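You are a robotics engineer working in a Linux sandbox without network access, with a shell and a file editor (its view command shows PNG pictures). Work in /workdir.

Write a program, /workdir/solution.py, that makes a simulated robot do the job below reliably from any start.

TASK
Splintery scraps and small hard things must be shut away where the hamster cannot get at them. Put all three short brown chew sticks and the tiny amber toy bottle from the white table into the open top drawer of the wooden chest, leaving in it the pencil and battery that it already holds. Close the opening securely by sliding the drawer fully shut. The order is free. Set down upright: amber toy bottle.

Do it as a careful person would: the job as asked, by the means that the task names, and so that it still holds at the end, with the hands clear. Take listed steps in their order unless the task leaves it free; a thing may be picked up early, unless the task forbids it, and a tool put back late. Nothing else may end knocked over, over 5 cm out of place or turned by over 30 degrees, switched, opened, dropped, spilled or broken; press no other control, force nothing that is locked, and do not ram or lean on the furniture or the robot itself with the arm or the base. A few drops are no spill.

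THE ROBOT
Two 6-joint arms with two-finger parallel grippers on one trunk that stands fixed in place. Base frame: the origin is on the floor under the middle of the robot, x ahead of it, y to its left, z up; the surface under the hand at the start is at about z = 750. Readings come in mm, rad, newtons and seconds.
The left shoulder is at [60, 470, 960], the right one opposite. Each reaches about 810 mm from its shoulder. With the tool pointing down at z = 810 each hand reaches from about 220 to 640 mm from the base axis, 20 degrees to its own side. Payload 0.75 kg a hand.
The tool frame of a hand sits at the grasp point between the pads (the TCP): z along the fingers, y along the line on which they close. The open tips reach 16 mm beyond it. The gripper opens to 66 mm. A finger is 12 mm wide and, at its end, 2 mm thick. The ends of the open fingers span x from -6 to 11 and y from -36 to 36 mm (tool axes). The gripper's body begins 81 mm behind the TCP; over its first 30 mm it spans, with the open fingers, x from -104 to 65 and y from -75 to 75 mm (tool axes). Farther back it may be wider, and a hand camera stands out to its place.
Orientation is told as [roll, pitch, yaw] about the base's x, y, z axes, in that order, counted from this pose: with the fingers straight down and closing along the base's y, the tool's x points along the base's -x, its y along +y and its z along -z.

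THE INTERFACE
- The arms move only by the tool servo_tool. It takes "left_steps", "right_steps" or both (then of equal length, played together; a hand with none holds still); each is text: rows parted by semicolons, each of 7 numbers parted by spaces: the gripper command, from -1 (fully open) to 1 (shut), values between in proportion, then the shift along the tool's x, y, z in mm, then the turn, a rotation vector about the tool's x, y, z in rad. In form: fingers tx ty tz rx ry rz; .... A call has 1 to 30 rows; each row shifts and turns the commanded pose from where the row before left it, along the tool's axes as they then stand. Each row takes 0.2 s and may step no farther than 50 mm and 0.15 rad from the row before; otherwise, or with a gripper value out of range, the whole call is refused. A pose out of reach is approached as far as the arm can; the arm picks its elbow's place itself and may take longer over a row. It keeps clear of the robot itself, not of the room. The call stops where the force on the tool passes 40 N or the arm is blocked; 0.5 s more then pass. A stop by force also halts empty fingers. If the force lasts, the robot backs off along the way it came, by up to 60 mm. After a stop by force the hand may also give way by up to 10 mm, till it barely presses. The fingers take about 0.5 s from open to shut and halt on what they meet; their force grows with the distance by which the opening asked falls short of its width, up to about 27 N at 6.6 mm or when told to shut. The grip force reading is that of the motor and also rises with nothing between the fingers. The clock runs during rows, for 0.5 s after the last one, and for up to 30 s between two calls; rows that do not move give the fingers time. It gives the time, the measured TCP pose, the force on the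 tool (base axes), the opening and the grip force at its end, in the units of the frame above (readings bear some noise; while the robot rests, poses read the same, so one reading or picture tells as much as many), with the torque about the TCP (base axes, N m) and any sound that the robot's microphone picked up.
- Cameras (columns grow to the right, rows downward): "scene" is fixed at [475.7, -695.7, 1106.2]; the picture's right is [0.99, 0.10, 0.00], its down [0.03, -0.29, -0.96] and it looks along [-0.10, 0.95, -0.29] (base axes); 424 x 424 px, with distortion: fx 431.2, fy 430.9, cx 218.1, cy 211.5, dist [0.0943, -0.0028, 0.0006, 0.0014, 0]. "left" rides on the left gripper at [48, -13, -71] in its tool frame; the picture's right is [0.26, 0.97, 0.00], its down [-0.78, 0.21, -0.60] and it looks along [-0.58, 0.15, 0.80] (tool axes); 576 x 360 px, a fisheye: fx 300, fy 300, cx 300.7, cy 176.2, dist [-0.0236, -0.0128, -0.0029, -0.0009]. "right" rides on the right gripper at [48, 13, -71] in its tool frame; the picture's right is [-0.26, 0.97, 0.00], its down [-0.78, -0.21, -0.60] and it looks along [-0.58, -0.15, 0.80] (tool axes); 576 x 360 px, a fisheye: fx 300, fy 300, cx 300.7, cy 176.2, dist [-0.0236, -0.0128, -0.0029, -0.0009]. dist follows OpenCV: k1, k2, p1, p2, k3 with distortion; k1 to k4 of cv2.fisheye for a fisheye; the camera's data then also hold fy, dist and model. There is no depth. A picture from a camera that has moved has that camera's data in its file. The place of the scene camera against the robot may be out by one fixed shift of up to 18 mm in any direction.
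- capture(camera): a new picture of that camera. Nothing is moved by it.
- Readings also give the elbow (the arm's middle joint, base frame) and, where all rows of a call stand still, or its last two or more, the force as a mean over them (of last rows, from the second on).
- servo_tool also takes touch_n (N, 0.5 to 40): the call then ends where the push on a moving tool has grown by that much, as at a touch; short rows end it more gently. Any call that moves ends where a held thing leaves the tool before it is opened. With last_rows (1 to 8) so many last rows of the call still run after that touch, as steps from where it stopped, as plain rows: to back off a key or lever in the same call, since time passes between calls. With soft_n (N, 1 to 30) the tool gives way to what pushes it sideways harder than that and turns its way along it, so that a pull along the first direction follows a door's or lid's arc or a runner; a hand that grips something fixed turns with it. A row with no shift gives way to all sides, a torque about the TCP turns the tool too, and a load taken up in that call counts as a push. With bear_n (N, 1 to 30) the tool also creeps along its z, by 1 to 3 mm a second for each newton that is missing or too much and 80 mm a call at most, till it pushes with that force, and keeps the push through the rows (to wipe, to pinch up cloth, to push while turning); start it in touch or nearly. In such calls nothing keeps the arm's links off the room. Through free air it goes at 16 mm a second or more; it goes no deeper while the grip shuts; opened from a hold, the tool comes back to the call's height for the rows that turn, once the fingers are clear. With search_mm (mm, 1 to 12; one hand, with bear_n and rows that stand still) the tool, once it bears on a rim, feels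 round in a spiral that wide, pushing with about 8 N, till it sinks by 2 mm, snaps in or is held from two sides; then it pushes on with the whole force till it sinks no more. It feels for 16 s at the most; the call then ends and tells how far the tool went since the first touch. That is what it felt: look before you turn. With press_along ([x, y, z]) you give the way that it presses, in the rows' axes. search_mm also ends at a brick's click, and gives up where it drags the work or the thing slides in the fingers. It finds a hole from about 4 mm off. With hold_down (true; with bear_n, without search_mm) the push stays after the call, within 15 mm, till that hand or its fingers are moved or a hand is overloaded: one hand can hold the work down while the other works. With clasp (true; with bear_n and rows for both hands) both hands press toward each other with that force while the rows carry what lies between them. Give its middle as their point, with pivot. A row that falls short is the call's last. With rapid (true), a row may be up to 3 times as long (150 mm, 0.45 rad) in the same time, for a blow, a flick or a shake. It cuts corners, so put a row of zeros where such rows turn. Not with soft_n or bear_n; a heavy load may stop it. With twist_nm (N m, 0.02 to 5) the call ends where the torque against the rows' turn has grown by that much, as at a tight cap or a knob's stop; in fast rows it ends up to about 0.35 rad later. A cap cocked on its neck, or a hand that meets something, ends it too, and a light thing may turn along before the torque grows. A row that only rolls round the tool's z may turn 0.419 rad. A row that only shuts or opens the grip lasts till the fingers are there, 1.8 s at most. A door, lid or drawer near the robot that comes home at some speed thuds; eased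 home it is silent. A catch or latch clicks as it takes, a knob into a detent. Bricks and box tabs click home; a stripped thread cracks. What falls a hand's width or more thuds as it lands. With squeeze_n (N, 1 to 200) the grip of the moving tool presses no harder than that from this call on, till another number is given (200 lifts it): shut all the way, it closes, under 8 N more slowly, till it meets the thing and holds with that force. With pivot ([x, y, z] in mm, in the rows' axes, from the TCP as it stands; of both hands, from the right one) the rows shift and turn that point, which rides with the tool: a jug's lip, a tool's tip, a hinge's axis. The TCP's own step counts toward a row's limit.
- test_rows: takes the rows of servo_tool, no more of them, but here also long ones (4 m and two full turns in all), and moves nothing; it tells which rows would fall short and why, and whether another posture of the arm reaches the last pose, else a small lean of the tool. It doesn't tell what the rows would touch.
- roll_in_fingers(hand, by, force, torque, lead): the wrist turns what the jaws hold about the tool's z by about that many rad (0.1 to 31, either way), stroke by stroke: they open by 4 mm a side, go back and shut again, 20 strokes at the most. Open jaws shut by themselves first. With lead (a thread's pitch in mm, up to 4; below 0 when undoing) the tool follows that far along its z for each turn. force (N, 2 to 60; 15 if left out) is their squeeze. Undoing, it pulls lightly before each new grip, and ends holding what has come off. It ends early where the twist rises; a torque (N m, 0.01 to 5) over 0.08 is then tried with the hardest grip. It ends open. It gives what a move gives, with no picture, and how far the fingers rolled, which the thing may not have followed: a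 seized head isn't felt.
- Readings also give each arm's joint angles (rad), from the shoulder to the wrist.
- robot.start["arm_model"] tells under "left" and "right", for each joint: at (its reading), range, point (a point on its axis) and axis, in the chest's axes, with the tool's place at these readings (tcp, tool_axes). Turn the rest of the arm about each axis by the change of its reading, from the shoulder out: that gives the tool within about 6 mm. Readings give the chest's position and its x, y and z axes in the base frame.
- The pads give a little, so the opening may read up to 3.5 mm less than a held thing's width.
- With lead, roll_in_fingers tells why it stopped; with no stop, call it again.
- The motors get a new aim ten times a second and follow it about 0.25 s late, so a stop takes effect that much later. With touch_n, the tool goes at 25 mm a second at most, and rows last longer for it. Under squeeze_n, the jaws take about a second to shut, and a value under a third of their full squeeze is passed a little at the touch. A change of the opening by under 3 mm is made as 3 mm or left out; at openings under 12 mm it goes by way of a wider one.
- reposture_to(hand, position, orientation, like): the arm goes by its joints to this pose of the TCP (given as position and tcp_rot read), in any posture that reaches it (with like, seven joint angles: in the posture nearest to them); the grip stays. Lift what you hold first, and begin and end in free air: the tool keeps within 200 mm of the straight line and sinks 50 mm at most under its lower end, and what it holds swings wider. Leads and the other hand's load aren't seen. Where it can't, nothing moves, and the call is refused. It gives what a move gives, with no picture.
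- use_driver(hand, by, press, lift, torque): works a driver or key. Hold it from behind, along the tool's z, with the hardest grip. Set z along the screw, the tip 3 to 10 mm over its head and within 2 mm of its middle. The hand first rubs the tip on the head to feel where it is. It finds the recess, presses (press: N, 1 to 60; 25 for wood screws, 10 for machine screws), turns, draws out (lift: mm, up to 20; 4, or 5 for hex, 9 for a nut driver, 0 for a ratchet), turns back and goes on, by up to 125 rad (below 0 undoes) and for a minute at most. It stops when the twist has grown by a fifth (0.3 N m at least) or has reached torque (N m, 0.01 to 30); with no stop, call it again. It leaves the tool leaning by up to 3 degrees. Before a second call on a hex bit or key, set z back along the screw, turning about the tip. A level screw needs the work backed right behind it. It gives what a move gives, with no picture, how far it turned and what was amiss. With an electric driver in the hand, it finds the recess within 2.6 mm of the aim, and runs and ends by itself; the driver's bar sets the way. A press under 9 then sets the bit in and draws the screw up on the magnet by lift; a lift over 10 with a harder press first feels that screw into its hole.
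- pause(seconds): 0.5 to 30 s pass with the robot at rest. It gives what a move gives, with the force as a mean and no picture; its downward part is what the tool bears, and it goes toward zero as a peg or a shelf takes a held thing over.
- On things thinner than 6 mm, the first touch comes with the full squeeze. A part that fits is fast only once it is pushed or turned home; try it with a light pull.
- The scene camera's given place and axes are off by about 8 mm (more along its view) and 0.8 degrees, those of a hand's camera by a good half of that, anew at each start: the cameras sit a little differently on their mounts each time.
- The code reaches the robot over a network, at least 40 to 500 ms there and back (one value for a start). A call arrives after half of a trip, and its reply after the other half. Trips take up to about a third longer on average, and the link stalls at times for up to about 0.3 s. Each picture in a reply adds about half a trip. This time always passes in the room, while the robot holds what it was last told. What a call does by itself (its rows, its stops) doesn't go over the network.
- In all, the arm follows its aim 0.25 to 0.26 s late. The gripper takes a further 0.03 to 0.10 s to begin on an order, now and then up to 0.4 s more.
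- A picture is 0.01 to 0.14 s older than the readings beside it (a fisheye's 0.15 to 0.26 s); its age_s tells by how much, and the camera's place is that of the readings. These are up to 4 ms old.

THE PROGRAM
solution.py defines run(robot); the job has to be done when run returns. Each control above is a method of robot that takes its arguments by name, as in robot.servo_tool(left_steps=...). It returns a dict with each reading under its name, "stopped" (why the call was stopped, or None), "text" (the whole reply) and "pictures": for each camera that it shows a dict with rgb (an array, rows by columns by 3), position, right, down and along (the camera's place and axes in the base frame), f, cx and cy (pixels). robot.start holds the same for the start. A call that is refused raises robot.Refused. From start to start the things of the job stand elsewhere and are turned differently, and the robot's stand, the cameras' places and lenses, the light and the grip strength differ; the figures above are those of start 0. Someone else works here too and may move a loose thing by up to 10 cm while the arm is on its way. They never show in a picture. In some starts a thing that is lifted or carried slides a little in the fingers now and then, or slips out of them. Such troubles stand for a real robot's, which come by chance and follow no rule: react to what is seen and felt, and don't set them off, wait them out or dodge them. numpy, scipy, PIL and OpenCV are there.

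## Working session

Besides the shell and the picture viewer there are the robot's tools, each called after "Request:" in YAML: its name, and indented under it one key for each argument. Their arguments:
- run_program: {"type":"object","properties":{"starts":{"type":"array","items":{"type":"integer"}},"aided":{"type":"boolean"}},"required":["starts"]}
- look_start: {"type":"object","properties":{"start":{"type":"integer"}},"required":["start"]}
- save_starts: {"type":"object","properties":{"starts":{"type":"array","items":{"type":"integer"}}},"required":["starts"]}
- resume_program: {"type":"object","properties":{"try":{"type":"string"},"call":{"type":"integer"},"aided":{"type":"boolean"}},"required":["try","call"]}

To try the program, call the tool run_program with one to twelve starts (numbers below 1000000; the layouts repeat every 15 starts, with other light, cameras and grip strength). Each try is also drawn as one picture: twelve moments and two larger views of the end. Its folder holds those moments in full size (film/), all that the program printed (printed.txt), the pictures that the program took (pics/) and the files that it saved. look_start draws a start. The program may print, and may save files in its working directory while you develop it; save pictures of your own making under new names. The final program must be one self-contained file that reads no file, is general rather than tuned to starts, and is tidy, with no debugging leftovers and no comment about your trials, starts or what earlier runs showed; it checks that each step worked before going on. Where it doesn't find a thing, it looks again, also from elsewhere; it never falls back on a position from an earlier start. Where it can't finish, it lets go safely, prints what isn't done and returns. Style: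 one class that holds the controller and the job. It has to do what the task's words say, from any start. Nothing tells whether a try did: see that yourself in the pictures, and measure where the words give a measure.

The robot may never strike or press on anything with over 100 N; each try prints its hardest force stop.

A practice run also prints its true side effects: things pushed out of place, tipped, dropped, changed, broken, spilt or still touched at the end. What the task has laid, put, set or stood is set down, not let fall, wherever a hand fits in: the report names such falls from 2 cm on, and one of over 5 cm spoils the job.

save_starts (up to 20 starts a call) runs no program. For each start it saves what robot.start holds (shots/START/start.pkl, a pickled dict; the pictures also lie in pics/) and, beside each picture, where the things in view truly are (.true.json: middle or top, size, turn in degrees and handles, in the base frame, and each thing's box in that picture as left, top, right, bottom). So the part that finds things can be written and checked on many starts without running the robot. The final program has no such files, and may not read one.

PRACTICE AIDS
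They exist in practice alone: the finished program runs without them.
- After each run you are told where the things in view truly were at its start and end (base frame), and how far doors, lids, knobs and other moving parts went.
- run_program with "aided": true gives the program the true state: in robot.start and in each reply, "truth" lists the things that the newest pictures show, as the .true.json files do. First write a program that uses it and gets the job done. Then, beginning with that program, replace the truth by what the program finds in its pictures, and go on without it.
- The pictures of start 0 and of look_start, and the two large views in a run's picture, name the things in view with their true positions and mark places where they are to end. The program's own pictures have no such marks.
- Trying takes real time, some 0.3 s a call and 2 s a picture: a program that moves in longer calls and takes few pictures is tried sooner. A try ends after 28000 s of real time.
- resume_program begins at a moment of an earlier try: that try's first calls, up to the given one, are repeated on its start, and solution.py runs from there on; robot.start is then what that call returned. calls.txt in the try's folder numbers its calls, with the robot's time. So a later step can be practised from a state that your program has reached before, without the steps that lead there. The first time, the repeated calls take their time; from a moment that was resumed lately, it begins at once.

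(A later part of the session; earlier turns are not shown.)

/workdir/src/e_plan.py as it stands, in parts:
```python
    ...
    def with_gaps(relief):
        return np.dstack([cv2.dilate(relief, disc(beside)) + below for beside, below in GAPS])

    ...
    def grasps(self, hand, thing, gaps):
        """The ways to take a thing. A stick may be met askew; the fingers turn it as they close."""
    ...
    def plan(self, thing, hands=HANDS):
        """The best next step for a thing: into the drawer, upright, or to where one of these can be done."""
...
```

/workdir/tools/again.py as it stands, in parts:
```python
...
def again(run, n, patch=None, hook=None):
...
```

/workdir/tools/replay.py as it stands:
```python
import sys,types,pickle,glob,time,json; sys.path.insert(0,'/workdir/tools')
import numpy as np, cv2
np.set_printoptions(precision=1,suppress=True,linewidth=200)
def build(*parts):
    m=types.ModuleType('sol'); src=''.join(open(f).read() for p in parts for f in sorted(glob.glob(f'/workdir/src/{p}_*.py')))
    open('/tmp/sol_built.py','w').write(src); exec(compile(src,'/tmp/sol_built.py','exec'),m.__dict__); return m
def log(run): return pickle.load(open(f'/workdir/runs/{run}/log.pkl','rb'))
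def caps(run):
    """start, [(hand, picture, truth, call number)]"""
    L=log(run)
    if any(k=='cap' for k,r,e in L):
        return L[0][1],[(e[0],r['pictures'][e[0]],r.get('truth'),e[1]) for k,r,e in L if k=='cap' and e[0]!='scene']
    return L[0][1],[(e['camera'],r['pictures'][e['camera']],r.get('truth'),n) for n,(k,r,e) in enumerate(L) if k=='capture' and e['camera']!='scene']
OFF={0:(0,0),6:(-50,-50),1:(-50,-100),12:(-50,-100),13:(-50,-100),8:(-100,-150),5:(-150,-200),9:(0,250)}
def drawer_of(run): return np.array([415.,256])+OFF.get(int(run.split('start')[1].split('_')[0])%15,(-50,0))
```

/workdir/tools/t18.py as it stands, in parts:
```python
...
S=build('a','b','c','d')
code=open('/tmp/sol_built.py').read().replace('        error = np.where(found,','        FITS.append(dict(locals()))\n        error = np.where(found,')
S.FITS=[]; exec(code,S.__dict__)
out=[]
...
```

```bash
cd /workdir; cat src/d_move.py src/e_plan.py
```

```text
    # Moving. A posture is the joints' true angles: their readings with the estimated offsets.

    def offsets(self, hand):
        return self.estimate[0][self.arms[hand].errors[:6]]

    def posture(self, hand):
        return self.joints_for(hand, *self.read_frame(hand)) + self.offsets(hand)

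    def tool(self, hand):
        return self.frame_at(hand, self.posture(hand))

    def send(self, hand, rows, **options):
        """Plays rows of shifts and turns. Where the arm is stopped or falls short, its command stays there too."""
        arm = self.arms[hand]
        grip = 1 - 2 * arm.opening / WIDE
        for first in range(0, len(rows), 30):
            text = ";".join(" ".join(f"{value:.5f}" for value in (grip, *row)) for row in rows[first:first + 30])
            self.readings = self.robot.servo_tool(**{hand + "_steps": text}, **options)
            stopped = self.readings["stopped"]
            if stopped or "out of reach" in self.readings["text"]:
                arm.ways = arm.ways * (not stopped)
                joints = self.joints_for(hand, *self.read_frame(hand))
                arm.command = self.frame_at(hand, joints + FRICTION_LAG * arm.ways)
                raise Setback(stopped or f"the {hand} arm fell short")

    def set_fingers(self, hand, opening, **options):
        self.arms[hand].opening = opening
        self.send(hand, np.zeros((1, 6)), **options)
        return self.readings[hand + "_opening"]

    def turn_joints(self, hand, change, speed, take_up=True):
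        """Turns the joints by so much; one that reverses is told to take up its lag as well."""
        arm = self.arms[hand]
        moving = np.abs(change) > 0.0015
        ways = np.where(moving & take_up, np.sign(change), arm.ways)
        start = self.joints_for(hand, *arm.command)
        goal = start + change * moving + FRICTION_LAG * (ways - arm.ways)

        def rows_of(count):
            positions, axes = self.frame_at(hand, np.linspace(start, goal, count + 1))
            positions[0], axes[0] = arm.command
            turns = Rotation.from_matrix(transposed(axes[:-1]) @ axes[1:]).as_rotvec()
            return np.c_[np.einsum("ni,nij->nj", np.diff(positions, axis=0), axes[:-1]), turns]

        length = 16 * np.linalg.norm(rows_of(16).reshape(-1, 2, 3) * [[1], [300]], axis=2).max()
        rows = rows_of(int(length / (0.2 * speed)) + 1)
        arm.command, arm.ways = self.frame_at(hand, goal), ways
        self.send(hand, rows)

    def move(self, hand, position, axes, speed, take_up=True):
        self.turn_joints(hand, self.joints_for(hand, position, axes) - self.posture(hand), speed, take_up)

    def shift(self, hand, way, speed=80, take_up=True):
        position, axes = self.tool(hand)
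        self.move(hand, position + way, axes, speed, take_up)

    def travel(self, hand, position, axes):
        """Goes to a pose, over whatever is in the way."""
        self.aim = (hand, position, axes)
        relief = cv2.dilate(self.relief(), disc(35))
        ends = [self.tool(hand), (position, axes)]
        for height in min(end[0][2] for end in ends) + np.arange(0, 300, 10):
            stops = [(np.r_[point[:2], max(point[2], height)], turn) for point, turn in ends]
            path = np.linspace(*(self.joints_for(hand, *stop) for stop in stops), 40)
            points = hand_points(*self.frame_at(hand, path), self.arms[hand].opening)
            if (points[..., 2] > np.maximum(relief[cell_of(points)], LEVELS["table"] + 35) + 22).all():
                break
        if height > ends[0][0][2] + 3:
            self.move(hand, *stops[0], 120)
        self.move(hand, *stops[1], 190)
        if np.linalg.norm(self.tool(hand)[0] - stops[1][0]) > 15:
            self.move(hand, *stops[1], 80)
        if height > position[2] + 3:
            self.move(hand, position, axes, 120)
        if np.linalg.norm(self.tool(hand)[0] - position) > 30:
            raise Setback(f"the {hand} hand did not get where it was sent")

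    def touch_down(self, hand, expected):
        """Lowers the hand in small steps until it bears on something, and eases off; tells the TCP's height.

        Friction alone can hold the arm for some steps, so a halt that comes early has to last longer.
        """
        stalls, height = 0, self.tool(hand)[0][2]
        likely = min(height - 3.5, expected + 5)
        while stalls < (2 if height < likely else 5):
            if height < expected - 15:
                raise Setback("there is nothing under the hand")
            self.shift(hand, -FEELING_STEP * UP, 30)
            before, height = height, self.tool(hand)[0][2]
            stalls = stalls + 1 if before - height < 0.9 else 0
        self.shift(hand, (FEELING_STEP * stalls - 1) * UP, 30, take_up=False)
        return height

    def lift_off(self, hand):
        """Raises the hand until it has just left what it rests on."""
        rest = self.tool(hand)[0][2]
        for step in [6] + [2] * 14:
            self.shift(hand, step * UP, 30, take_up=False)
            if self.tool(hand)[0][2] > rest + 1.5:
                break
        self.arms[hand].ways = np.sign(self.joints_for(hand, *self.arms[hand].command) - self.posture(hand)
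                                       + self.offsets(hand))

    def park(self, hand):
        position = np.array([300.0, self.arms[hand].shoulder[1], 1030])
        if np.linalg.norm(self.tool(hand)[0] - position) > 40:
            self.travel(hand, position, DOWN)

    def make_way(self, hand):
        self.park(HANDS[1 - HANDS.index(hand)])

    # Planning.

    def relief(self, skip=None):
        """How high the furniture and all things but one stand, on the map."""
        if self.drawer is None:
            return np.full(GRID.shape[:2], CHEST_TOP, np.float32)
        x, y = np.moveaxis(relative(GRID, self.drawer.pose), -1, 0)
        box = (x > 0) & (abs(y) < INSIDE_HALF_WIDTH + WALL)
        parts = [(GRID[..., 0] < STAND_FRONT, STAND_TOP),
                 ((x > -KNOB) & (x < 0) & (abs(y) < KNOB / 2), KNOB_TOP),
                 ((x > 0) & (x < PANEL_THICKNESS) & (abs(y) < PANEL_HALF_WIDTH), PANEL_TOP),
                 (box & ((x < INSIDE_FRONT) | (abs(y) > INSIDE_HALF_WIDTH)), RIM_TOP),
                 ((x > self.drawer.travel - CHEST_OVERHANG) & (y > -CHEST_HALF_WIDTH), CHEST_TOP)]
        relief = cv2.dilate(np.max([part * np.float32(top) for part, top in parts], 0), disc(8))
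        for level, clear in self.clear.items():
            clutter = cv2.morphologyEx(clear.astype(np.uint8), cv2.MORPH_CLOSE, disc(30)) & ~clear
            clutter = cv2.morphologyEx(clutter, cv2.MORPH_OPEN, disc(2))
            relief = np.maximum(relief, clutter * np.float32(LEVELS[level] + 14))
        for thing in self.things:
            if thing is not skip:
                corners = SHAPES[thing.shape].corners * ([2.2, 2.2, 1] if thing.shape == "bottle" else 1)
                cells = np.column_stack(cell_of(placed(corners, thing.pose))[::-1]).astype(np.int32)
                top = LEVELS[thing.level] + corners[:, 2].max()
                relief = np.maximum(relief, cv2.fillConvexPoly(np.zeros_like(relief), cv2.convexHull(cells), top))
        return relief

    @staticmethod
    def with_gaps(relief):
        return np.dstack([cv2.dilate(relief, disc(beside)) + below for beside, below in GAPS])

    def strain(self, hand, position, axes, opening, gaps):
        """What speaks against each of these poses: joints near their ends, things near the hand, past setbacks."""
        joints = self.joints_for(hand, position, axes) - self.offsets(hand)
        within = ((joints > JOINT_LIMITS[0]) & (joints < JOINT_LIMITS[1])).all(-1)
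        points = hand_points(position[within], np.broadcast_to(axes, within.shape + (3, 3))[within],
                             np.broadcast_to(opening, within.shape)[within])
        crowding = (gaps[cell_of(points)] > points[..., 2:]).any(1) @ GAP_COSTS
        cost = np.full(within.shape, np.inf)
        cost[within] = crowding
        for bad_hand, bad_position, bad_axes in self.bad_aims:
            alike = np.sum(axes * bad_axes, (-2, -1)) > 1 + 2 * np.cos(0.2)
            cost += 6 * (bad_hand == hand) * alike * (np.linalg.norm((position - bad_position)[..., :2], axis=-1) < 30)
        return cost + 20 * np.maximum(0.8 - joints[..., 2], 0) ** 2 + joints ** 2 @ [0, 0, 0, 0.3, 0, 0.15]

    def viewpoint(self, hand, target, height, yaw):
        """A pose from which the camera, about so high above a target, sees it between the fingers."""
        mount = self.arms[hand].mount[0]
        turn, pitch, roll, higher = (grid.ravel() for grid in np.meshgrid(
            np.radians(np.arange(-60, 61, 20)), np.radians(np.arange(-20, 36, 5)), np.radians(np.arange(-30, 31, 7.5)),
            [0, 30, 60, 100]))
        axes = attitude(yaw + turn, pitch, roll)
        ray = axes @ [-0.39, -mount[1] / 100, 0.92]
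        position = target + ray * ((height + higher) / ray[:, 2])[:, None] - axes @ mount
        relief = cv2.dilate(np.maximum(self.relief(), LEVELS["table"] + 25), disc(10)) + 12
        cost = self.strain(hand, position, axes, WIDE, self.with_gaps(relief))
        cost += 3 * turn ** 2 + 12 * pitch ** 2 + 14 * roll ** 2 + higher / 25
        best = cost.argmin()
        if cost[best] > GAP_COSTS[0]:
            raise Setback(f"the {hand} hand cannot look there")
        return position[best], axes[best]

    def spots(self, level, shape, relief):
        """Free places on a level, those nearest the left arm first, and what speaks against each, by a thing's yaw."""
        free = (self.clear[level] & (relief == 0)).astype(np.uint8)
        room = cv2.distanceTransform(free, cv2.DIST_L2, 5) * CELL
        spots = GRID[::10, ::10][room[::10, ::10] > 18]
        spots = spots[np.argsort(np.linalg.norm(spots - self.arms["left"].shoulder[:2], axis=1))[:200]]
        body = np.linspace(-1, 1, 5)[:, None, None] * SHAPES[shape].keys[-1, 0] * np.c_[np.cos(YAWS), np.sin(YAWS)]
        room = room[cell_of(spots[:, None, None] + body)].min(1)
        cramp = np.where(room > 16, 12 * np.maximum(1 - room / (45 if shape == "bottle" else 33), 0) ** 2, np.inf)
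        depth = relative(spots, self.drawer.pose)[:, :1] * (level == "drawer")
        return spots, cramp + (depth / 130) ** 2

    def grasps(self, hand, thing, gaps):
        """The ways to take a thing. A stick may be met askew; the fingers turn it as they close."""
        skews = {"stick": np.arange(-45, 46, 7.5), "bottle": np.arange(0, 180, 10), "fallen bottle": [-10, 0, 10]}
        rolls = np.arange(-15, 16, 5) if thing.shape == "stick" else [0]
        flip, pitch, skew, roll = (grid.ravel() for grid in np.meshgrid(
            [0, 1], PITCHES, np.radians(skews[thing.shape]), np.radians(rolls)))
        yaw = thing.pose[2] + np.pi * flip + skew
        skew = skew * (thing.shape != "bottle")
        opening = 25 + (11 + 10 * np.abs(np.sin(skew))) / np.cos(skew)
        axes = attitude(yaw, np.radians(pitch), roll)
        cost = self.strain(hand, resting(thing.pose[:2], thing.level, axes, opening), axes, opening, gaps)
        cost += self.lean_cost(pitch) + 11 * skew ** 2 + 50 * roll ** 2
        return SimpleNamespace(flip=flip, pitch=pitch, yaw=yaw, axes=axes, opening=opening, cost=cost)

    @staticmethod
    def lean_cost(pitch):
        return (pitch / np.where(pitch > 0, 27, 18)) ** 2

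    def plan(self, thing, hands=HANDS):
        """The best next step for a thing: into the drawer, upright, or to where one of these can be done."""
        relief = self.relief(skip=thing)
        gaps = self.with_gaps(relief)
        axes = attitude(YAWS, np.radians(PITCHES)[:, None, None])
        spots, cramp, rests = {}, {}, {}
        for level in LEVELS:
            spots[level], cramp[level] = self.spots(level, thing.shape, relief)
            for hand in HANDS:
                position = resting(spots[level][:, None], level, axes, 36)
                rests[hand, level] = dict(zip(PITCHES, self.strain(hand, position, axes, 36, gaps)))

        def ending(hand, flip, pitch, level, put_pitch, shape, extra=0.0):
            cost = rests[hand, level][put_pitch] + cramp[level] + extra
            if not np.isfinite(cost).any():
                return []
            spot, yaw = np.unravel_index(cost.argmin(), cost.shape)
            return [SimpleNamespace(hand=hand, flip=flip, pitch=pitch, level=level, shape=shape, cost=cost.min(),
                                    pose=np.r_[spots[level][spot], YAWS[yaw] - np.pi * flip],
                                    put_axes=attitude(YAWS[yaw], np.radians(put_pitch)))]

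        holds = list(itertools.product(HANDS, (0, 1), PITCHES))
        if thing.shape == "fallen bottle":
            steps = [step for hand in HANDS for flip, (pitch, put_pitch) in enumerate(RAISING_PITCHES)
                     for step in ending(hand, flip, pitch, "table", put_pitch, "bottle")]
        else:
            steps = [step for hold in holds for step in ending(*hold, "drawer", hold[2], thing.shape)]
        half_turn = len(YAWS) // 2
        later = np.full(cramp["table"].shape, np.inf)
        for step in steps:
            cost = np.roll(rests[step.hand, "table"][step.pitch], half_turn * step.flip, 1)
            cost = cost.min(1, keepdims=True) if thing.shape == "bottle" else cost
            later = np.minimum(later, cost + self.lean_cost(step.pitch) + step.cost + RELAY_COST)
        steps += [step for hold in holds for step in ending(
            *hold, "table", hold[2], thing.shape, np.roll(later, half_turn * hold[1], 1))]

        grasps = {hand: self.grasps(hand, thing, gaps) for hand in hands}
        steps = [step for step in steps if step.hand in hands]
        for step in steps:
            ways = grasps[step.hand]
            cost = np.where((ways.flip == step.flip) & (ways.pitch == step.pitch), ways.cost, np.inf)
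            step.cost += cost.min()
            way = cost.argmin()
            step.yaw, step.axes, step.opening = ways.yaw[way], ways.axes[way], ways.opening[way]
        best = min(steps, key=lambda step: step.cost, default=None)
        if best is None or not np.isfinite(best.cost):
            raise Setback(f"the {thing.shape} is out of reach")
        return best
```

```bash
cd /workdir; cat src/f_job.py src/g_shut.py src/y_run.py src/z_dev.py; cat tools/mk.sh tools/sm.sh
```

```text
    # Finding things.

    def look_at(self, hand, target, height, yaw):
        self.make_way(hand)
        self.travel(hand, *self.viewpoint(hand, target, height, yaw))
        self.arms[hand].opening = WIDE
        self.send(hand, np.zeros((3, 6)))
        return self.look(hand)

    def look_round(self, hand, spot, level, sights):
        """Looks at a spot from each (height, turn from the shoulder's line) that the hand can get to."""
        x, y = spot - self.arms[hand].shoulder[:2]
        views = []
        for height, turn in sights:
            with suppress(Setback):
                views.append(self.look_at(hand, np.r_[spot, LEVELS[level]], height, np.arctan2(y, x) + turn))
        return views

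    def by_drawer(self, x, y, z=0.0):
        return placed([x, y, z], self.drawer.pose)

    def find_drawer(self):
        """Looks for the open drawer with the left hand; returns the views that show where it is."""
        start = self.tool("left")[0]
        for aside in (0, -150, 150, -300):
            self.drawer = None
            with suppress(Setback):
                target = np.array([start[0] + 50, start[1] + aside, LEVELS["drawer"]])
                self.drawer = self.locate_drawer([self.look_at("left", target, 340, 0.0)])
                for _ in range(3):
                    rough = self.drawer.pose
                    views = [self.look_at("left", self.by_drawer(x, y, LEVELS["drawer"]), 320, rough[2] + turn)
                             for x, y, turn in ((85, 20, 0.15), (85, -20, -0.35), (210, 0, -0.25))]
                    self.drawer = self.locate_drawer(views)
                    if self.drawer.score > 0.33 and np.linalg.norm((self.drawer.pose - rough)[:2]) < 30:
                        return views
        self.drawer = None
        raise Setback("the open drawer was not found")

    def search(self, level, at_least, turn=0.0):
        """Looks over a level, from more and more places until all wanted things are known."""
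        views = []
        for x, y in SEARCH[level]:
            if len(views) >= at_least and not self.missing(self.things):
                break
            spot = self.by_drawer(x, y)[:2]
            views += self.look_round("left" if level == "drawer" or spot[1] > 0 else "right", spot, level, [(250, turn)])
        return views

    def survey(self):
        """Finds the drawer and the things. Seeing the same things from several sides shows each arm's errors."""
        drawer_views = self.find_drawer()
        views = drawer_views + self.search("drawer", 2) + self.search("table", 2)
        for hand in HANDS[::-1]:
            spots = sorted((thing.pose[:2] for thing in self.things),
                           key=lambda spot: np.linalg.norm(spot - self.arms[hand].shoulder[:2]))
            if spots:
                views += self.look_round(hand, np.mean(spots[:3], 0), "table", [(250, -0.7), (210, 0), (250, 0.7)])
        self.drawer = self.locate_drawer(drawer_views)
        for clear in self.clear.values():
            clear[:] = False
        for view in views:
            self.map_view(view)

    def inspect(self, hand, thing, yaw):
        """Looks at a thing from close by; tells whether it is there."""
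        for height, turn in ((160, 0), (190, 0.5), (220, -0.5)):
            view = self.look_at(hand, np.r_[thing.pose[:2], LEVELS[thing.level]], height, yaw + turn)
            if not among(thing, self.things):
                return False
            if among(thing, view.things):
                return True
        if thing.sighted < 3:
            self.forget(thing)
        return among(thing, self.things)

    @staticmethod
    def missing(things):
        return [kind for kind, count in WANTED.items() if sum(thing.kind == kind for thing in things) < count]

    def stowed(self):
        return [thing for thing in self.things if thing.level == "drawer" and thing.shape in WANTED]

    # Moving things.

    def holds(self, hand):
        return self.arms[hand].opening == 0 and self.readings[hand + "_opening"] > 4

    def lower(self, hand, position, axes, by_feel, tolerance):
        """Comes down on a position, the last so many mm by feel; tells how far above it the hand comes to rest."""
        self.travel(hand, position + 60 * UP, axes)
        for height in by_feel + np.array([14, 7, 0]):
            self.move(hand, position + height * UP, axes, 60)
            off = self.tool(hand)[0] - position
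            if np.hypot(*off[:2]) < tolerance:
                break
        if np.hypot(*off[:2]) > tolerance + 6:
            raise Setback(f"the {hand} hand does not come down where it should")
        if off[2] > by_feel + 3:
            self.shift(hand, (by_feel - off[2]) * UP, 40)
        return self.touch_down(hand, position[2]) - position[2]

    def take(self, thing, step):
        hand, axes = step.hand, step.axes
        position = resting(thing.pose[:2], thing.level, axes, step.opening)
        self.set_fingers(hand, step.opening)
        if self.lower(hand, position, axes, 10, 1.5 if thing.shape == "bottle" else 2.5) > 9:
            raise Setback(f"the fingers came down on something beside the {thing.shape}")
        if abs(axes[2, 1]) > 0.12:
            # The lower finger of a rolled hand leaves the surface as it closes.
            self.set_fingers(hand, 20)
            self.touch_down(hand, position[2])
        elif thing.shape == "bottle" or thing.setbacks:
            # A finger that slides along the table may catch on its edge.
            self.lift_off(hand)
        if not 7 < self.set_fingers(hand, 0, squeeze_n=SQUEEZE) < 16:
            raise Setback(f"the fingers missed the {thing.shape}")
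        self.forget(thing)

    def put(self, hand, place, axes):
        """Sets the held thing down at a place (shape, level and pose); returns it as it should now lie."""
        self.shift(hand, 50 * UP)
        self.lower(hand, resting(place.pose[:2], place.level, axes, 11), axes, 18, 4)
        if not self.holds(hand):
            raise Setback(f"the {place.shape} slipped out of the fingers")
        self.set_fingers(hand, 36)
        thing = SimpleNamespace(shape=place.shape, kind=SHAPES[place.shape].kind, level=place.level, pose=place.pose,
                                sighted=1, setbacks=0)
        self.things.append(thing)
        self.estimate = (np.r_[self.estimate[0], thing.pose], block_diag(self.estimate[1], np.diag([10, 10, 0.3]) ** 2))
        return thing

    def let_go(self, hand):
        """Opens the fingers, lowering first what they may still hold, and lifts the hand clear."""
        if self.holds(hand):
            with suppress(Setback):
                self.touch_down(hand, LEVELS["table"] + TIP)
        self.set_fingers(hand, max(self.arms[hand].opening, 36))
        self.shift(hand, 60 * UP)

    def transfer(self, thing):
        """Brings a thing one step on, and looks at how it then lies."""
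        step = self.plan(thing)
        hand = step.hand
        if not self.inspect(hand, thing, step.yaw):
            return
        step = self.plan(thing, [hand])
        try:
            self.take(thing, step)
            try:
                thing = self.put(hand, step, step.put_axes)
            except Setback:
                if self.holds(hand):
                    self.put(hand, thing, step.axes)
                raise
        finally:
            self.let_go(hand)
        ahead = -step.put_axes[:, 0]
        self.inspect(hand, thing, np.arctan2(ahead[1], ahead[0]))

    def confirm(self):
        """Looks once more at everything that should be in the drawer; tells whether it all is."""
        sighted = [thing for view in self.search("drawer", 2) for thing in view.things]
        for thing in self.stowed():
            if not among(thing, sighted):
                self.inspect("left", thing, self.drawer.pose[2])
        return not self.missing(self.stowed())

    def stow(self):
        """Works until all wanted things are in the drawer. The bottle goes first, being easily knocked over."""
        turns, setbacks, searched = 2 * [0.3, -0.4, 0.8, -0.8], 0, False
        for _ in range(40):
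            kinds = self.missing(self.stowed())
            waiting = [thing for thing in self.things if thing.kind in kinds and not among(thing, self.stowed())]
            waiting.sort(key=lambda thing: (thing.setbacks // 2, thing.kind != "bottle", thing.sighted < 2,
                                            np.linalg.norm(thing.pose[:2] - self.arms["left"].shoulder[:2])))
            try:
                if not kinds:
                    if self.confirm():
                        return
                elif self.missing(self.things) and turns and not (waiting and searched):
                    turn, searched = turns.pop(0), True
                    for level in LEVELS:
                        self.search(level, 0, turn)
                elif waiting and setbacks < 12:
                    searched = False
                    self.transfer(waiting[0])
                else:
                    return
            except Setback as setback:
                print("Setback:", setback)
                setbacks += 1
                self.bad_aims.append(self.aim)
                for thing in waiting[:1]:
                    thing.setbacks += 1

    # Shutting the drawer. Friction in a straightening elbow reads as a push and would stop the arm early,
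    # so the closed left fingers push in strokes that come from the wrist while the elbow stays as it is.

    def depth_of(self, position, axes):
        """How far the closed hand reaches past the drawer's front."""
        points = hand_points(position, axes, 0.0)
        return np.where(points[..., 2] < PANEL_TOP, relative(points, self.drawer.pose)[..., 0], -np.inf).max(-1)

    def pushing_postures(self, depth):
        """Postures with growing lean in which the hand reaches so far past the drawer's front, beside the knob.

        Near the chest the hand leans far, to stay clear of its top, and aside, so that the wrist stays bent.
        """
        shoulder, yaw = self.arms["left"].shoulder, self.drawer.pose[2]
        height, lean, aside = (845, 40, 0) if self.drawer.travel > 90 else (805, 55, 0.42)
        tip = self.by_drawer(depth, np.copysign(120, relative(shoulder, self.drawer.pose)[1]), height)
        heading = np.arctan2(*(tip - shoulder)[1::-1])
        heading += np.copysign(aside, yaw - heading)
        axes = about(2, heading) @ about(1, -np.radians(np.arange(-5, lean, 0.1))) @ about(2, yaw - heading) @ DOWN
        position = tip - TIP * axes[..., 2]
        position -= np.outer(self.depth_of(position, axes) - depth, about(2, yaw)[:, 0])
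        joints = self.joints_for("left", position, axes)
        joints = joints[(joints[:, 2] < JOINT_LIMITS[1, 2]) & (abs(joints[:, 3]) < 1.7) & (joints[:, 4] > 0.38)]
        if not len(joints):
            raise Setback("the drawer's front is out of reach")
        return joints

    def stroke_path(self, length):
        """Postures, a step apart, from just before the drawer's front on; the elbow's bend stays the same if it can."""
        choices = [self.pushing_postures(depth) for depth in np.arange(-17, length, FEELING_STEP)]
        bend = choices[-1][-1, 2]
        path = np.array([postures[np.abs(postures[:, 2] - bend).argmin()] for postures in choices])
        path[np.abs(path[:, 2] - bend) < 0.01, 2] = bend
        return path

    def push(self, change):
        """Pushes by a turn of the joints and moves the drawer's frame along; tells how far the hand went."""
        before = self.depth_of(*self.tool("left"))
        try:
            self.turn_joints("left", change, 50)
        finally:
            depth = self.depth_of(*self.tool("left"))
            self.drawer.pose[:2] = self.by_drawer(max(depth, 0), 0)[:2]
            self.drawer.travel -= max(depth, 0)
            self.drawer.clicked |= self.drawer.travel < 45 and "click" in self.readings.get("heard", "")
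        return depth - before

    def stroke(self, length, by_feel):
        """Pushes the drawer by a length, the last so many mm in small steps; tells whether it met a stop."""
        path = self.stroke_path(length)
        position, axes = self.frame_at("left", path[0])
        if self.depth_of(*self.tool("left")) < -50 or self.tool("left")[0][2] > PANEL_TOP + 20:
            self.travel("left", position - 18 * about(2, self.drawer.pose[2])[:, 0], axes)
        self.move("left", position, axes, 80)
        steps = np.diff(path, axis=0)
        quick = max(len(steps) - int(by_feel / FEELING_STEP), 0)
        stalls = 0
        try:
            for first in range(0, quick, 7):
                self.push(steps[:quick][first:first + 7].sum(0))
            for step in steps[quick:]:
                stalls = stalls + 1 if self.push(step) < 0.9 else 0
                if stalls >= (2 if self.drawer.clicked else 4):
                    return True
        except Setback:
            return True
        return False

    def shut_drawer(self):
        """Tells whether the drawer has come to a stop at the chest, with a click or for the second time."""
        self.make_way("left")
        self.park("left")
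        self.set_fingers("left", 0)
        inward = about(2, self.drawer.pose[2])[:, 0]
        shut = False
        for _ in range(16):
            left = self.drawer.travel
            with suppress(Setback):
                if left > 50:
                    self.stroke((left - 30) / np.ceil((left - 30) / 65), 0)
                elif self.stroke(max(left, 0) + 20, 40):
                    shut = self.drawer.travel < 45 and (self.drawer.clicked or left - self.drawer.travel < 1.5)
            with suppress(Setback):
                self.shift("left", -(60 if shut else 20) * inward, 60)
            if shut:
                break
        return shut

    def run(self):
        shut = False
        try:
            self.survey()
            self.stow()
            shut = self.shut_drawer()
        except (Setback, self.robot.Refused) as setback:
            print("Stopped:", setback)
        for hand in HANDS:
            with suppress(Setback, self.robot.Refused):
                if self.holds(hand):
                    self.let_go(hand)
                self.park(hand)
        undone = [f"a {kind} is not in the drawer as it should be" for kind in self.missing(self.stowed())]
        undone += [] if shut else ["the drawer is not shut"]
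        print("Not done: " + "; ".join(undone) if undone else "Done: everything is in the drawer, and it is shut.")


def run(robot):
    Job(robot).run()


# ---- dev only ----
import pickle, traceback, time
np.set_printoptions(precision=1, suppress=True, linewidth=220)
LOG = []
def say(*a):
    with open('say.txt', 'a') as f: print(*a, file=f)
class Proxy:
    def __init__(self, robot):
        self.r = robot; self.start = robot.start; self.Refused = robot.Refused; self.n = 0; self.truth = {}
        self.note(robot.start); LOG.append(('start', robot.start, None))
    def note(self, r):
        self.last_truth = r.get('truth') or []
    def __getattr__(self, name):
        def call(**k):
            r = getattr(self.r, name)(**k); self.n += 1; self.note(r)
            LOG.append((name, {a: b for a, b in r.items() if a != 'text' or r.get('stopped')}, k))
            extra = [(a, b) for a, b in r.items() if ('out of reach' in a or 'heard' in a)]
            if extra or r.get('stopped'): say('   !!', self.n, r.get('stopped'), extra)
            return r
        return call
def wrap(name, after):
    f = getattr(Job, name)
    def g(self, *a, **k):
        r = f(self, *a, **k); after(self, r, *a, **k); return r
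    setattr(Job, name, g)
def terr(j, t):
    c = [np.array(u['centre'][:2]) for u in j.robot.last_truth if u['name'].endswith(t.kind)]
    return min((t.pose[:2] - x for x in c), key=np.linalg.norm) if c else t.pose[:2]
def T(j): return '#%d t%.0f' % (j.robot.n, j.readings['time'])
wrap('look', lambda j, v, h: say(T(j), 'look', h, v.position.round(), *['%s%s%d%s' % (t.shape[0], t.level[0], t.sighted, terr(j, t)) for t in v.things], '/', len(j.things)))
wrap('locate_drawer', lambda j, d, v: say('drawer', d.pose[:2], np.degrees(d.pose[2]).round(1), d.travel, '%.2f' % d.score))
wrap('plan', lambda j, p, t, hands=None: say('plan', t.shape, t.level, t.pose[:2], '%s>%s pitch %d skew %d roll %d cost %.1f' % (p.hand, p.level, p.pitch, np.degrees((p.yaw - t.pose[2] + np.pi / 2) % np.pi - np.pi / 2), np.degrees(np.arcsin(p.axes[2, 1])), p.cost), p.pose[:2], np.degrees(p.pose[2]).round()))
wrap('move', lambda j, r, h, p, a, s, *x: say('   .', T(j), h[0], p.round(), 'err', j.tool(h)[0] - p, np.degrees(Rotation.from_matrix(j.tool(h)[1] @ a.T).as_rotvec()), 'F', j.readings[h + '_ft_force']))
wrap('lower', lambda j, r, h, p, a, *x: say(T(j), 'touch', h, '%.1f' % r, 'err', j.tool(h)[0] - p, 'F', j.readings[h + '_ft_force']))
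wrap('set_fingers', lambda j, r, h, o, **k: say(T(j), 'fingers', h, round(o), r, j.readings[h + '_grip_force']) if o < 25 else 0)
wrap('survey', lambda j, r: say('errors', *[np.degrees(j.offsets(h)) for h in HANDS], [a.tips_seen for a in j.arms.values()]))
def dnow(j): return [t['now'] for t in j.robot.last_truth if t['name'].endswith('right craft chest drawer') and t['name'].startswith('top')]
wrap('stroke', lambda j, r, *a: say(T(j), 'stroke', np.round(a, 1), r, 'left %.1f' % j.drawer.travel, dnow(j), 'F', j.readings['left_ft_force']))
wrap('push', lambda j, r, *a: say('   .', T(j), 'push %.1f' % r, 'F', j.readings['left_ft_force'], dnow(j)))
_init = Setback.__init__
def _sb(self, m): say('SETBACK', m); _init(self, m)
Setback.__init__ = _sb
def run(robot):
    job = Job(Proxy(robot))
    try: job.run()
    except Exception: say(traceback.format_exc()); print(traceback.format_exc()[-600:])
    say(T(job), 'end', *['%s%s%s' % (t.shape[0], t.level[0], t.pose[:2]) for t in job.things])
    pickle.dump(LOG, open('log.pkl', 'wb'))
#!/bin/bash
# mk.sh [final]
cd /workdir
if [ "$1" = final ]; then cat src/[a-y]_*.py > solution.py; else cat src/*.py > solution.py; fi
python3 -m py_compile solution.py && wc -l solution.py; rm -rf __pycache__
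#!/bin/bash
# compact summary of runs: sm.sh 015
for d in /workdir/runs/$1_*; do echo "== $(basename $d) $(grep -E '^errors' $d/say.txt | cut -c7-) | $(grep -E '^drawer' $d/say.txt | tail -1) x$(grep -cE '^drawer' $d/say.txt) looks $(grep -c ' look ' $d/say.txt)"
echo "   touch: $(grep ' touch ' $d/say.txt | awk '{printf "%s%s ", substr($4,1,1), $5}') grips: $(grep -E 'fingers \w+ 0 ' $d/say.txt | awk '{printf "%s ", $6}')"
grep -E -B1 '!!' $d/say.txt | grep -v '^--' | cut -c1-135 | grep -v -B1 -E "None \[\('heard', 'click'\)\]" | grep -v '^--' | awk '/!!.*click/{next} /push/{last=$0; next} {if(last!="" && $0~/!!/)print last; last=""; print}'; grep -E '^SETBACK|Traceback' $d/say.txt | grep -v 'stopped in row' | cut -c1-120; grep stroke $d/say.txt | tail -1; done
```

```bash
cd /workdir; cat tools/again.py; ls runs | tail -20
```

```text
# replays a run's own solution.py against its logged replies; again(run, n) returns (module, job) just before call n
from replay import *
import os
class Halt(BaseException): pass
def again(run, n, patch=None, hook=None):
    L=log(run); src=open(f'/workdir/runs/{run}/solution.py').read().split('# ---- dev only')[0]
    if patch: src=patch(src)
    S=types.ModuleType('sol'); S.FITS=[]; exec(compile(src,'sol','exec'),S.__dict__)
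    class R:
        start=L[0][1]; k=0
        class Refused(Exception): pass
        def __getattr__(s,name):
            def call(**kw):
                s.k+=1
                if s.k>=n: raise Halt
                assert L[s.k][0]==name,(s.k,name,L[s.k][0])
                r=dict(L[s.k][1]); r.setdefault('text',' '.join(r)); return r
            return call
    j=S.Job(R())
    if hook: hook(S,j)
    S.Job.let_go_=S.Job.let_go
    try: j.run()
    except Halt: pass
    return S,j
def spy(src): return src.replace('        error = np.where(found,','        FITS.append(dict(locals(), n=self.robot.k))\n        error = np.where(found,')
def fits(S,ns):
    for f in S.FITS:
        if f['n'] in ns: print(f['n'],f['shape'],f['level'],f['values'][:2],'sound' if f['sound'] else 'NO','good %.2f ends %.2f size %.2f edge %.2f hue %.2f warm %.2f apart %.2f'%(f['good'].mean(),f['ends'],f['values'][3],f['values'][4],f['hue'],f['warmth'],f['apart']))
def pics(run,ns,cols=2):
    L=log(run); ims=[list(L[n][1]['pictures'].values())[0]['rgb'] for n in ns]
    while len(ims)%cols: ims.append(0*ims[0])
    cv2.imwrite('/workdir/view/m.png',np.vstack([np.hstack(ims[i:i+cols]) for i in range(0,len(ims),cols)])[...,::-1])
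if __name__=='__main__':
    run=sys.argv[1]; ns=list(map(int,sys.argv[2:])); S,j=again(run,max(ns)+1,spy); fits(S,ns); pics(run,ns)
008_start8
008_start9
009_start9
010_start9
011_start9
012_start0
012_start2
013_start2
013_start3
013_start5
013_start7
013_start8
013_start9
014_start0
015_start16
015_start19
015_start20
015_start21
015_start22
015_start23
```

```bash
cd /workdir; grep -v '   \.' runs/015_start23/say.txt | cut -c1-200 | tail -50
```

```text
#29 t51 look right [ 314. -238. 1004.] st5[-1.5 -7.4] st5[ 0.5 -8.2] bt5[-0.8 -8.7] / 4
#32 t56 look right [ 318. -307.  957.] st6[-1.5 -6.6] st6[ 0.3 -7.6] bt6[-1. -8.] / 4
#35 t61 look right [ 339. -374. 1000.] st7[-1.5 -6.8] st7[ 0.4 -7.7] bt7[-0.8 -8.1] / 4
#39 t72 look left [289. -21. 998.] st8[-1.3 -6.6] st8[ 0.9 -7.5] bt8[-0.4 -8. ] / 4
#42 t76 look left [250. -53. 957.] st9[-1.3 -6.2] st9[ 0.9 -7. ] / 4
#45 t81 look left [ 135.  -91. 1000.] st10[-1.3 -5.8] st10[ 1.  -6.6] bt9[-0.3 -7.2] / 4
drawer [318. 102.] 0.0 345.0 0.56
errors [-0.1  0.4 -0.2 -0.9 -0.6 -0.1] [-1.4  0.4  0.1  1.2  1.5  0.7] [True, False]
plan bottle table [ 438.7 -316.2] right>drawer pitch 5 skew 40 roll 0 cost 3.0 [420.   0.] 90.0
#49 t97 look right [ 390. -357.  907.] st11[ 0.8 -6.5] bt10[-0.4 -7.1] / 4
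plan bottle table [ 438.6 -316.1] right>drawer pitch 5 skew 10 roll 0 cost 3.9 [420.   0.] 90.0
#59 t112 touch right 3.6 err [ 0.2 -1.4  3.6] F [-5.8, -2.3, 16.8]
#69 t124 fingers right 0 10.5 16.8
#89 t148 touch right 4.7 err [0.9 3.4 4.8] F [-8.0, -10.7, 6.4]
#96 t157 look right [ 437. -126.  948.] / 4
#100 t162 look right [415. -97. 977.] bd2[ 5.3 -8.1] / 4
plan stick table [ 446.8 -243.1] right>drawer pitch 35 skew 0 roll 0 cost 7.6 [460.  80.] 90.0
#103 t169 look right [ 426. -307.  907.] st12[ 0.5 -6.9] / 4
plan stick table [ 446.5 -242.9] right>drawer pitch 25 skew 0 roll 0 cost 7.2 [460.  60.] 75.0
#112 t183 touch right 3.5 err [1.1 0.6 3.4] F [-5.8, -2.3, 9.6]
#113 t186 fingers right 0 10.2 16.1
#129 t207 touch right 2.9 err [3.3 0.4 2.9] F [-9.5, -12.0, 6.5]
#136 t215 look right [404. -55. 946.] sd2[ 5.2 -7.2] bd3[ 4.2 -6.6] / 4
plan stick table [ 340.5 -306.7] right>drawer pitch 35 skew 0 roll 0 cost 11.6 [420.  80.] 105.0
#140 t224 look right [ 356. -375.  909.] st11[-1.2 -5.9] / 4
plan stick table [ 340.8 -306.9] right>drawer pitch 35 skew 0 roll 0 cost 10.5 [420.  80.] 105.0
#151 t240 touch right 3.0 err [ 1.  -0.5  3.1] F [-9.2, -4.4, 13.5]
#152 t242 fingers right 0 10.2 16.8
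#167 t262 touch right 2.4 err [0.7 1.1 2.4] F [2.1, 2.2, 6.3]
#174 t271 look right [426. -48. 946.] sd2[ 4.7 -7.2] sd3[ 4.3 -7.3] bd4[ 4.1 -6.6] / 4
plan stick table [ 623.6 -204.9] right>drawer pitch 25 skew 7 roll 5 cost 51.5 [380.  80.] -90.0
#179 t282 look right [ 530. -173.  906.] st3[ 1.  -9.4] / 4
plan stick table [ 622.  -205.4] right>drawer pitch 25 skew 7 roll 5 cost 47.4 [380.  80.] -90.0
#190 t299 touch right 4.0 err [-0.3 -2.   4. ] F [-7.5, -4.2, 8.8]
#191 t302 fingers right 0 10.2 14.7
#208 t326 touch right 8.8 err [3.2 0.8 8.3] F [-10.4, -13.9, 5.3]
#215 t335 look right [351. -43. 983.] sd2[ 3.8 -5.6] sd3[ 4.5 -6.4] bd5[ 3.9 -6. ] / 4
#219 t346 look left [ 333.  188. 1036.] sd3[ 1.1 -4.2] sd4[ 1.9 -4.8] sd4[ 2.6 -5. ] / 4
#222 t350 look left [ 345.  104. 1040.] sd4[ 0.8 -3.1] sd5[ 1.4 -3.9] sd5[ 1.9 -4. ] bd6[ 0.7 -3.4] / 4
#224 t357 fingers left 0 0.0 22.7
#232 t368 stroke [63.  0.] False left 293.8 [287.6] F [-19.2, 1.7, 15.1]
#238 t377 stroke [52.8  0. ] False left 251.0 [245.6] F [-20.6, 3.6, 14.1]
#244 t387 stroke [55.3  0. ] False left 206.8 [200.8] F [-18.9, 4.0, 12.0]
#251 t397 stroke [58.9  0. ] False left 158.1 [151.2] F [-18.1, 2.0, 10.2]
#258 t408 stroke [64.1  0. ] False left 103.5 [96.1] F [-19.3, 6.6, 10.9]
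#263 t416 stroke [36.7  0. ] False left 74.8 [67.5] F [-19.4, 4.8, 11.0]
#269 t426 stroke [44.8  0. ] False left 34.1 [26.6] F [-19.7, 8.0, 10.4]
   !! 280 None [('heard', 'click')]
#282 t443 stroke [54.1 40. ] True left 6.6 [-0.0] F [-32.0, 6.0, 17.1]
#285 t451 end bd[415.7  15.6] sd[458.9  64. ] sd[416.4  85.1] sd[378.8  79.9]
```

```bash
cd /workdir/tools; cat > t20.py <<'EOF'
from again import *
S,j=again('015_start23',180)
print(j.drawer.pose, j.drawer.travel)
for t in j.things: print(t.shape,t.level,t.pose)
th=[t for t in j.things if t.level=='table'][0]
relief=j.relief(skip=th); gaps=j.with_gaps(relief)
for hand in S.HANDS:
    g=j.grasps(hand,th,gaps); k=g.cost.argmin(); print(hand,g.cost[k],g.pitch[k],np.degrees(g.yaw[k]), g.flip[k])
    for p in S.PITCHES:
        print(p,[np.round(np.where((g.pitch==p)&(g.flip==f),g.cost,np.inf).min(),1) for f in (0,1)],end='; ')
    print()
p=j.plan(th); print(p)
r=np.clip((relief-740)*1.6,0,255).astype(np.uint8)
r=np.dstack([r,r,r]); r[...,1][j.clear['table']]=np.maximum(r[...,1][j.clear['table']],60); r[...,0][j.clear['drawer']]=200
cv2.imwrite('/workdir/view/m.png',cv2.resize(r[::-1,::-1],None,fx=1.5,fy=1.5,interpolation=cv2.INTER_NEAREST))
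EOF
python3 t20.py
```

```text
[318. 102.   0.] 345.0
stick table [ 622.  -205.4    2.4]
bottle drawer [419.7  12.5   1.6]
stick drawer [462.7  60.9   1.3]
stick drawer [419.3  82.    1.8]
left inf -40 89.80673103182217 0
-40 [np.float64(inf), np.float64(inf)]; -35 [np.float64(inf), np.float64(inf)]; -30 [np.float64(inf), np.float64(inf)]; -25 [np.float64(inf), np.float64(inf)]; -20 [np.float64(inf), np.float64(inf)]; -15 [np.float64(inf), np.float64(inf)]; -10 [np.float64(inf), np.float64(inf)]; -5 [np.float64(inf), np.float64(inf)]; 0 [np.float64(inf), np.float64(inf)]; 5 [np.float64(inf), np.float64(inf)]; 10 [np.float64(inf), np.float64(inf)]; 15 [np.float64(inf), np.float64(inf)]; 20 [np.float64(inf), np.float64(inf)]; 25 [np.float64(inf), np.float64(inf)]; 30 [np.float64(inf), np.float64(inf)]; 35 [np.float64(inf), np.float64(inf)]; 40 [np.float64(inf), np.float64(inf)]; 45 [np.float64(inf), np.float64(inf)]; 
right 2.0774365747595667 20 322.30673103182215 1
-40 [np.float64(6.3), np.float64(13.1)]; -35 [np.float64(5.4), np.float64(9.8)]; -30 [np.float64(4.4), np.float64(8.6)]; -25 [np.float64(3.2), np.float64(7.6)]; -20 [np.float64(2.8), np.float64(6.7)]; -15 [np.float64(2.8), np.float64(5.8)]; -10 [np.float64(2.8), np.float64(5.0)]; -5 [np.float64(3.0), np.float64(4.4)]; 0 [np.float64(3.6), np.float64(3.7)]; 5 [np.float64(4.4), np.float64(2.9)]; 10 [np.float64(5.0), np.float64(2.5)]; 15 [np.float64(5.5), np.float64(2.4)]; 20 [np.float64(6.1), np.float64(2.1)]; 25 [np.float64(6.7), np.float64(2.1)]; 30 [np.float64(7.2), np.float64(2.4)]; 35 [np.float64(7.9), np.float64(2.8)]; 40 [np.float64(9.8), np.float64(3.4)]; 45 [np.float64(11.6), np.float64(4.2)]; 
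namespace(hand='right', flip=1, pitch=np.int64(25), level='drawer', shape='stick', cost=np.float64(47.41420165463148), pose=array([380. ,  80. ,  -1.6]), put_axes=array([[-0. , -1. ,  0. ],
       [-0.9,  0. ,  0.4],
       [-0.4,  0. , -0.9]]), yaw=np.float64(5.625313657845077), axes=array([[-0.7,  0.6,  0.4],
       [ 0.6,  0.8, -0.2],
       [-0.4,  0.1, -0.9]]), opening=np.float64(37.41144354225564))
```

View /workdir/view/m.png

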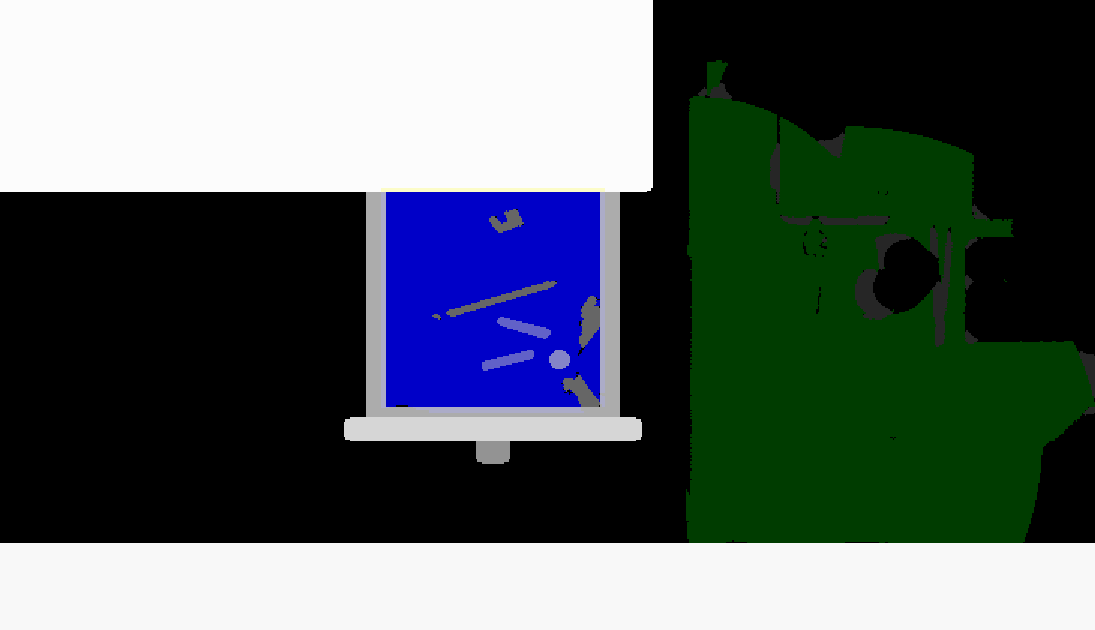

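```bash
cd /workdir/tools; cat > t20.py <<'EOF'
from again import *
def patch(s): return s.replace("        best = min(steps, key=lambda step: step.cost, default=None)","        FITS.append(dict(locals()))\n        best = min(steps, key=lambda step: step.cost, default=None)")
S,j=again('015_start23',180,patch)
th=[t for t in j.things if t.level=='table'][0]
p=j.plan(th); f=S.FITS[-1]
for lev in S.LEVELS:
    st=sorted([s for s in f['steps'] if s.level==lev],key=lambda s:s.cost)
    for s in st[:4]: print(lev,s.hand,s.pitch,s.flip,round(s.cost,1),s.pose)
print('later',f['later'].min(), len(f['spots']['table']), f['spots']['table'][:5])
for hand in S.HANDS:
  for lev in S.LEVELS:
    print(hand,lev,[(int(p),round(float((f['rests'][hand,lev][p]+f['cramp'][lev]).min()),1)) for p in S.PITCHES if np.isfinite(f['rests'][hand,lev][p]+f['cramp'][lev]).any()])
EOF
python3 t20.py
```

```text
table right 20 1 51.2 [ 500.  -220.    -2.6]
table right 25 1 51.3 [ 500.  -220.    -2.6]
table right 30 1 51.6 [ 560.  -220.    -2.6]
table right 15 1 51.6 [ 500.  -220.    -2.6]
drawer right 25 1 47.4 [380.   80.   -1.6]
drawer right 30 1 47.7 [380.   80.   -1.6]
drawer right 20 1 48.2 [380.   80.   -1.6]
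drawer right 35 1 48.2 [380.  100.   -1.6]
later 14.422608733633771 200 [[ 200. -180.]
 [ 220. -180.]
 [ 240. -180.]
 [ 200. -200.]
 [ 220. -200.]]
left table [(-40, 46.1), (40, 44.9), (45, 44.2)]
left drawer [(-40, 5.0), (-35, 3.5), (-30, 1.7), (-25, 1.6), (-20, 0.6), (-15, 0.6), (-10, 1.6), (-5, 1.6), (0, 1.6), (5, 1.6), (10, 2.4), (15, 2.1), (20, 3.1), (25, 3.1), (30, 3.2), (35, 3.8), (40, 4.6), (45, 4.7)]
right table [(-40, 0.0), (-35, 0.0), (-30, 0.0), (-25, 0.0), (-20, 0.0), (-15, 0.0), (-10, 0.0), (-5, 0.0), (0, 0.0), (5, 0.0), (10, 0.0), (15, 0.0), (20, 0.0), (25, 0.0), (30, 0.0), (35, 0.1), (40, 0.1), (45, 0.6)]
right drawer [(-40, 45.8), (-35, 45.9), (-30, 45.9), (-25, 46.0), (-20, 46.4), (-15, 48.0), (20, 46.1), (25, 45.3), (30, 45.3), (35, 45.3), (40, 45.4), (45, 45.2)]
```

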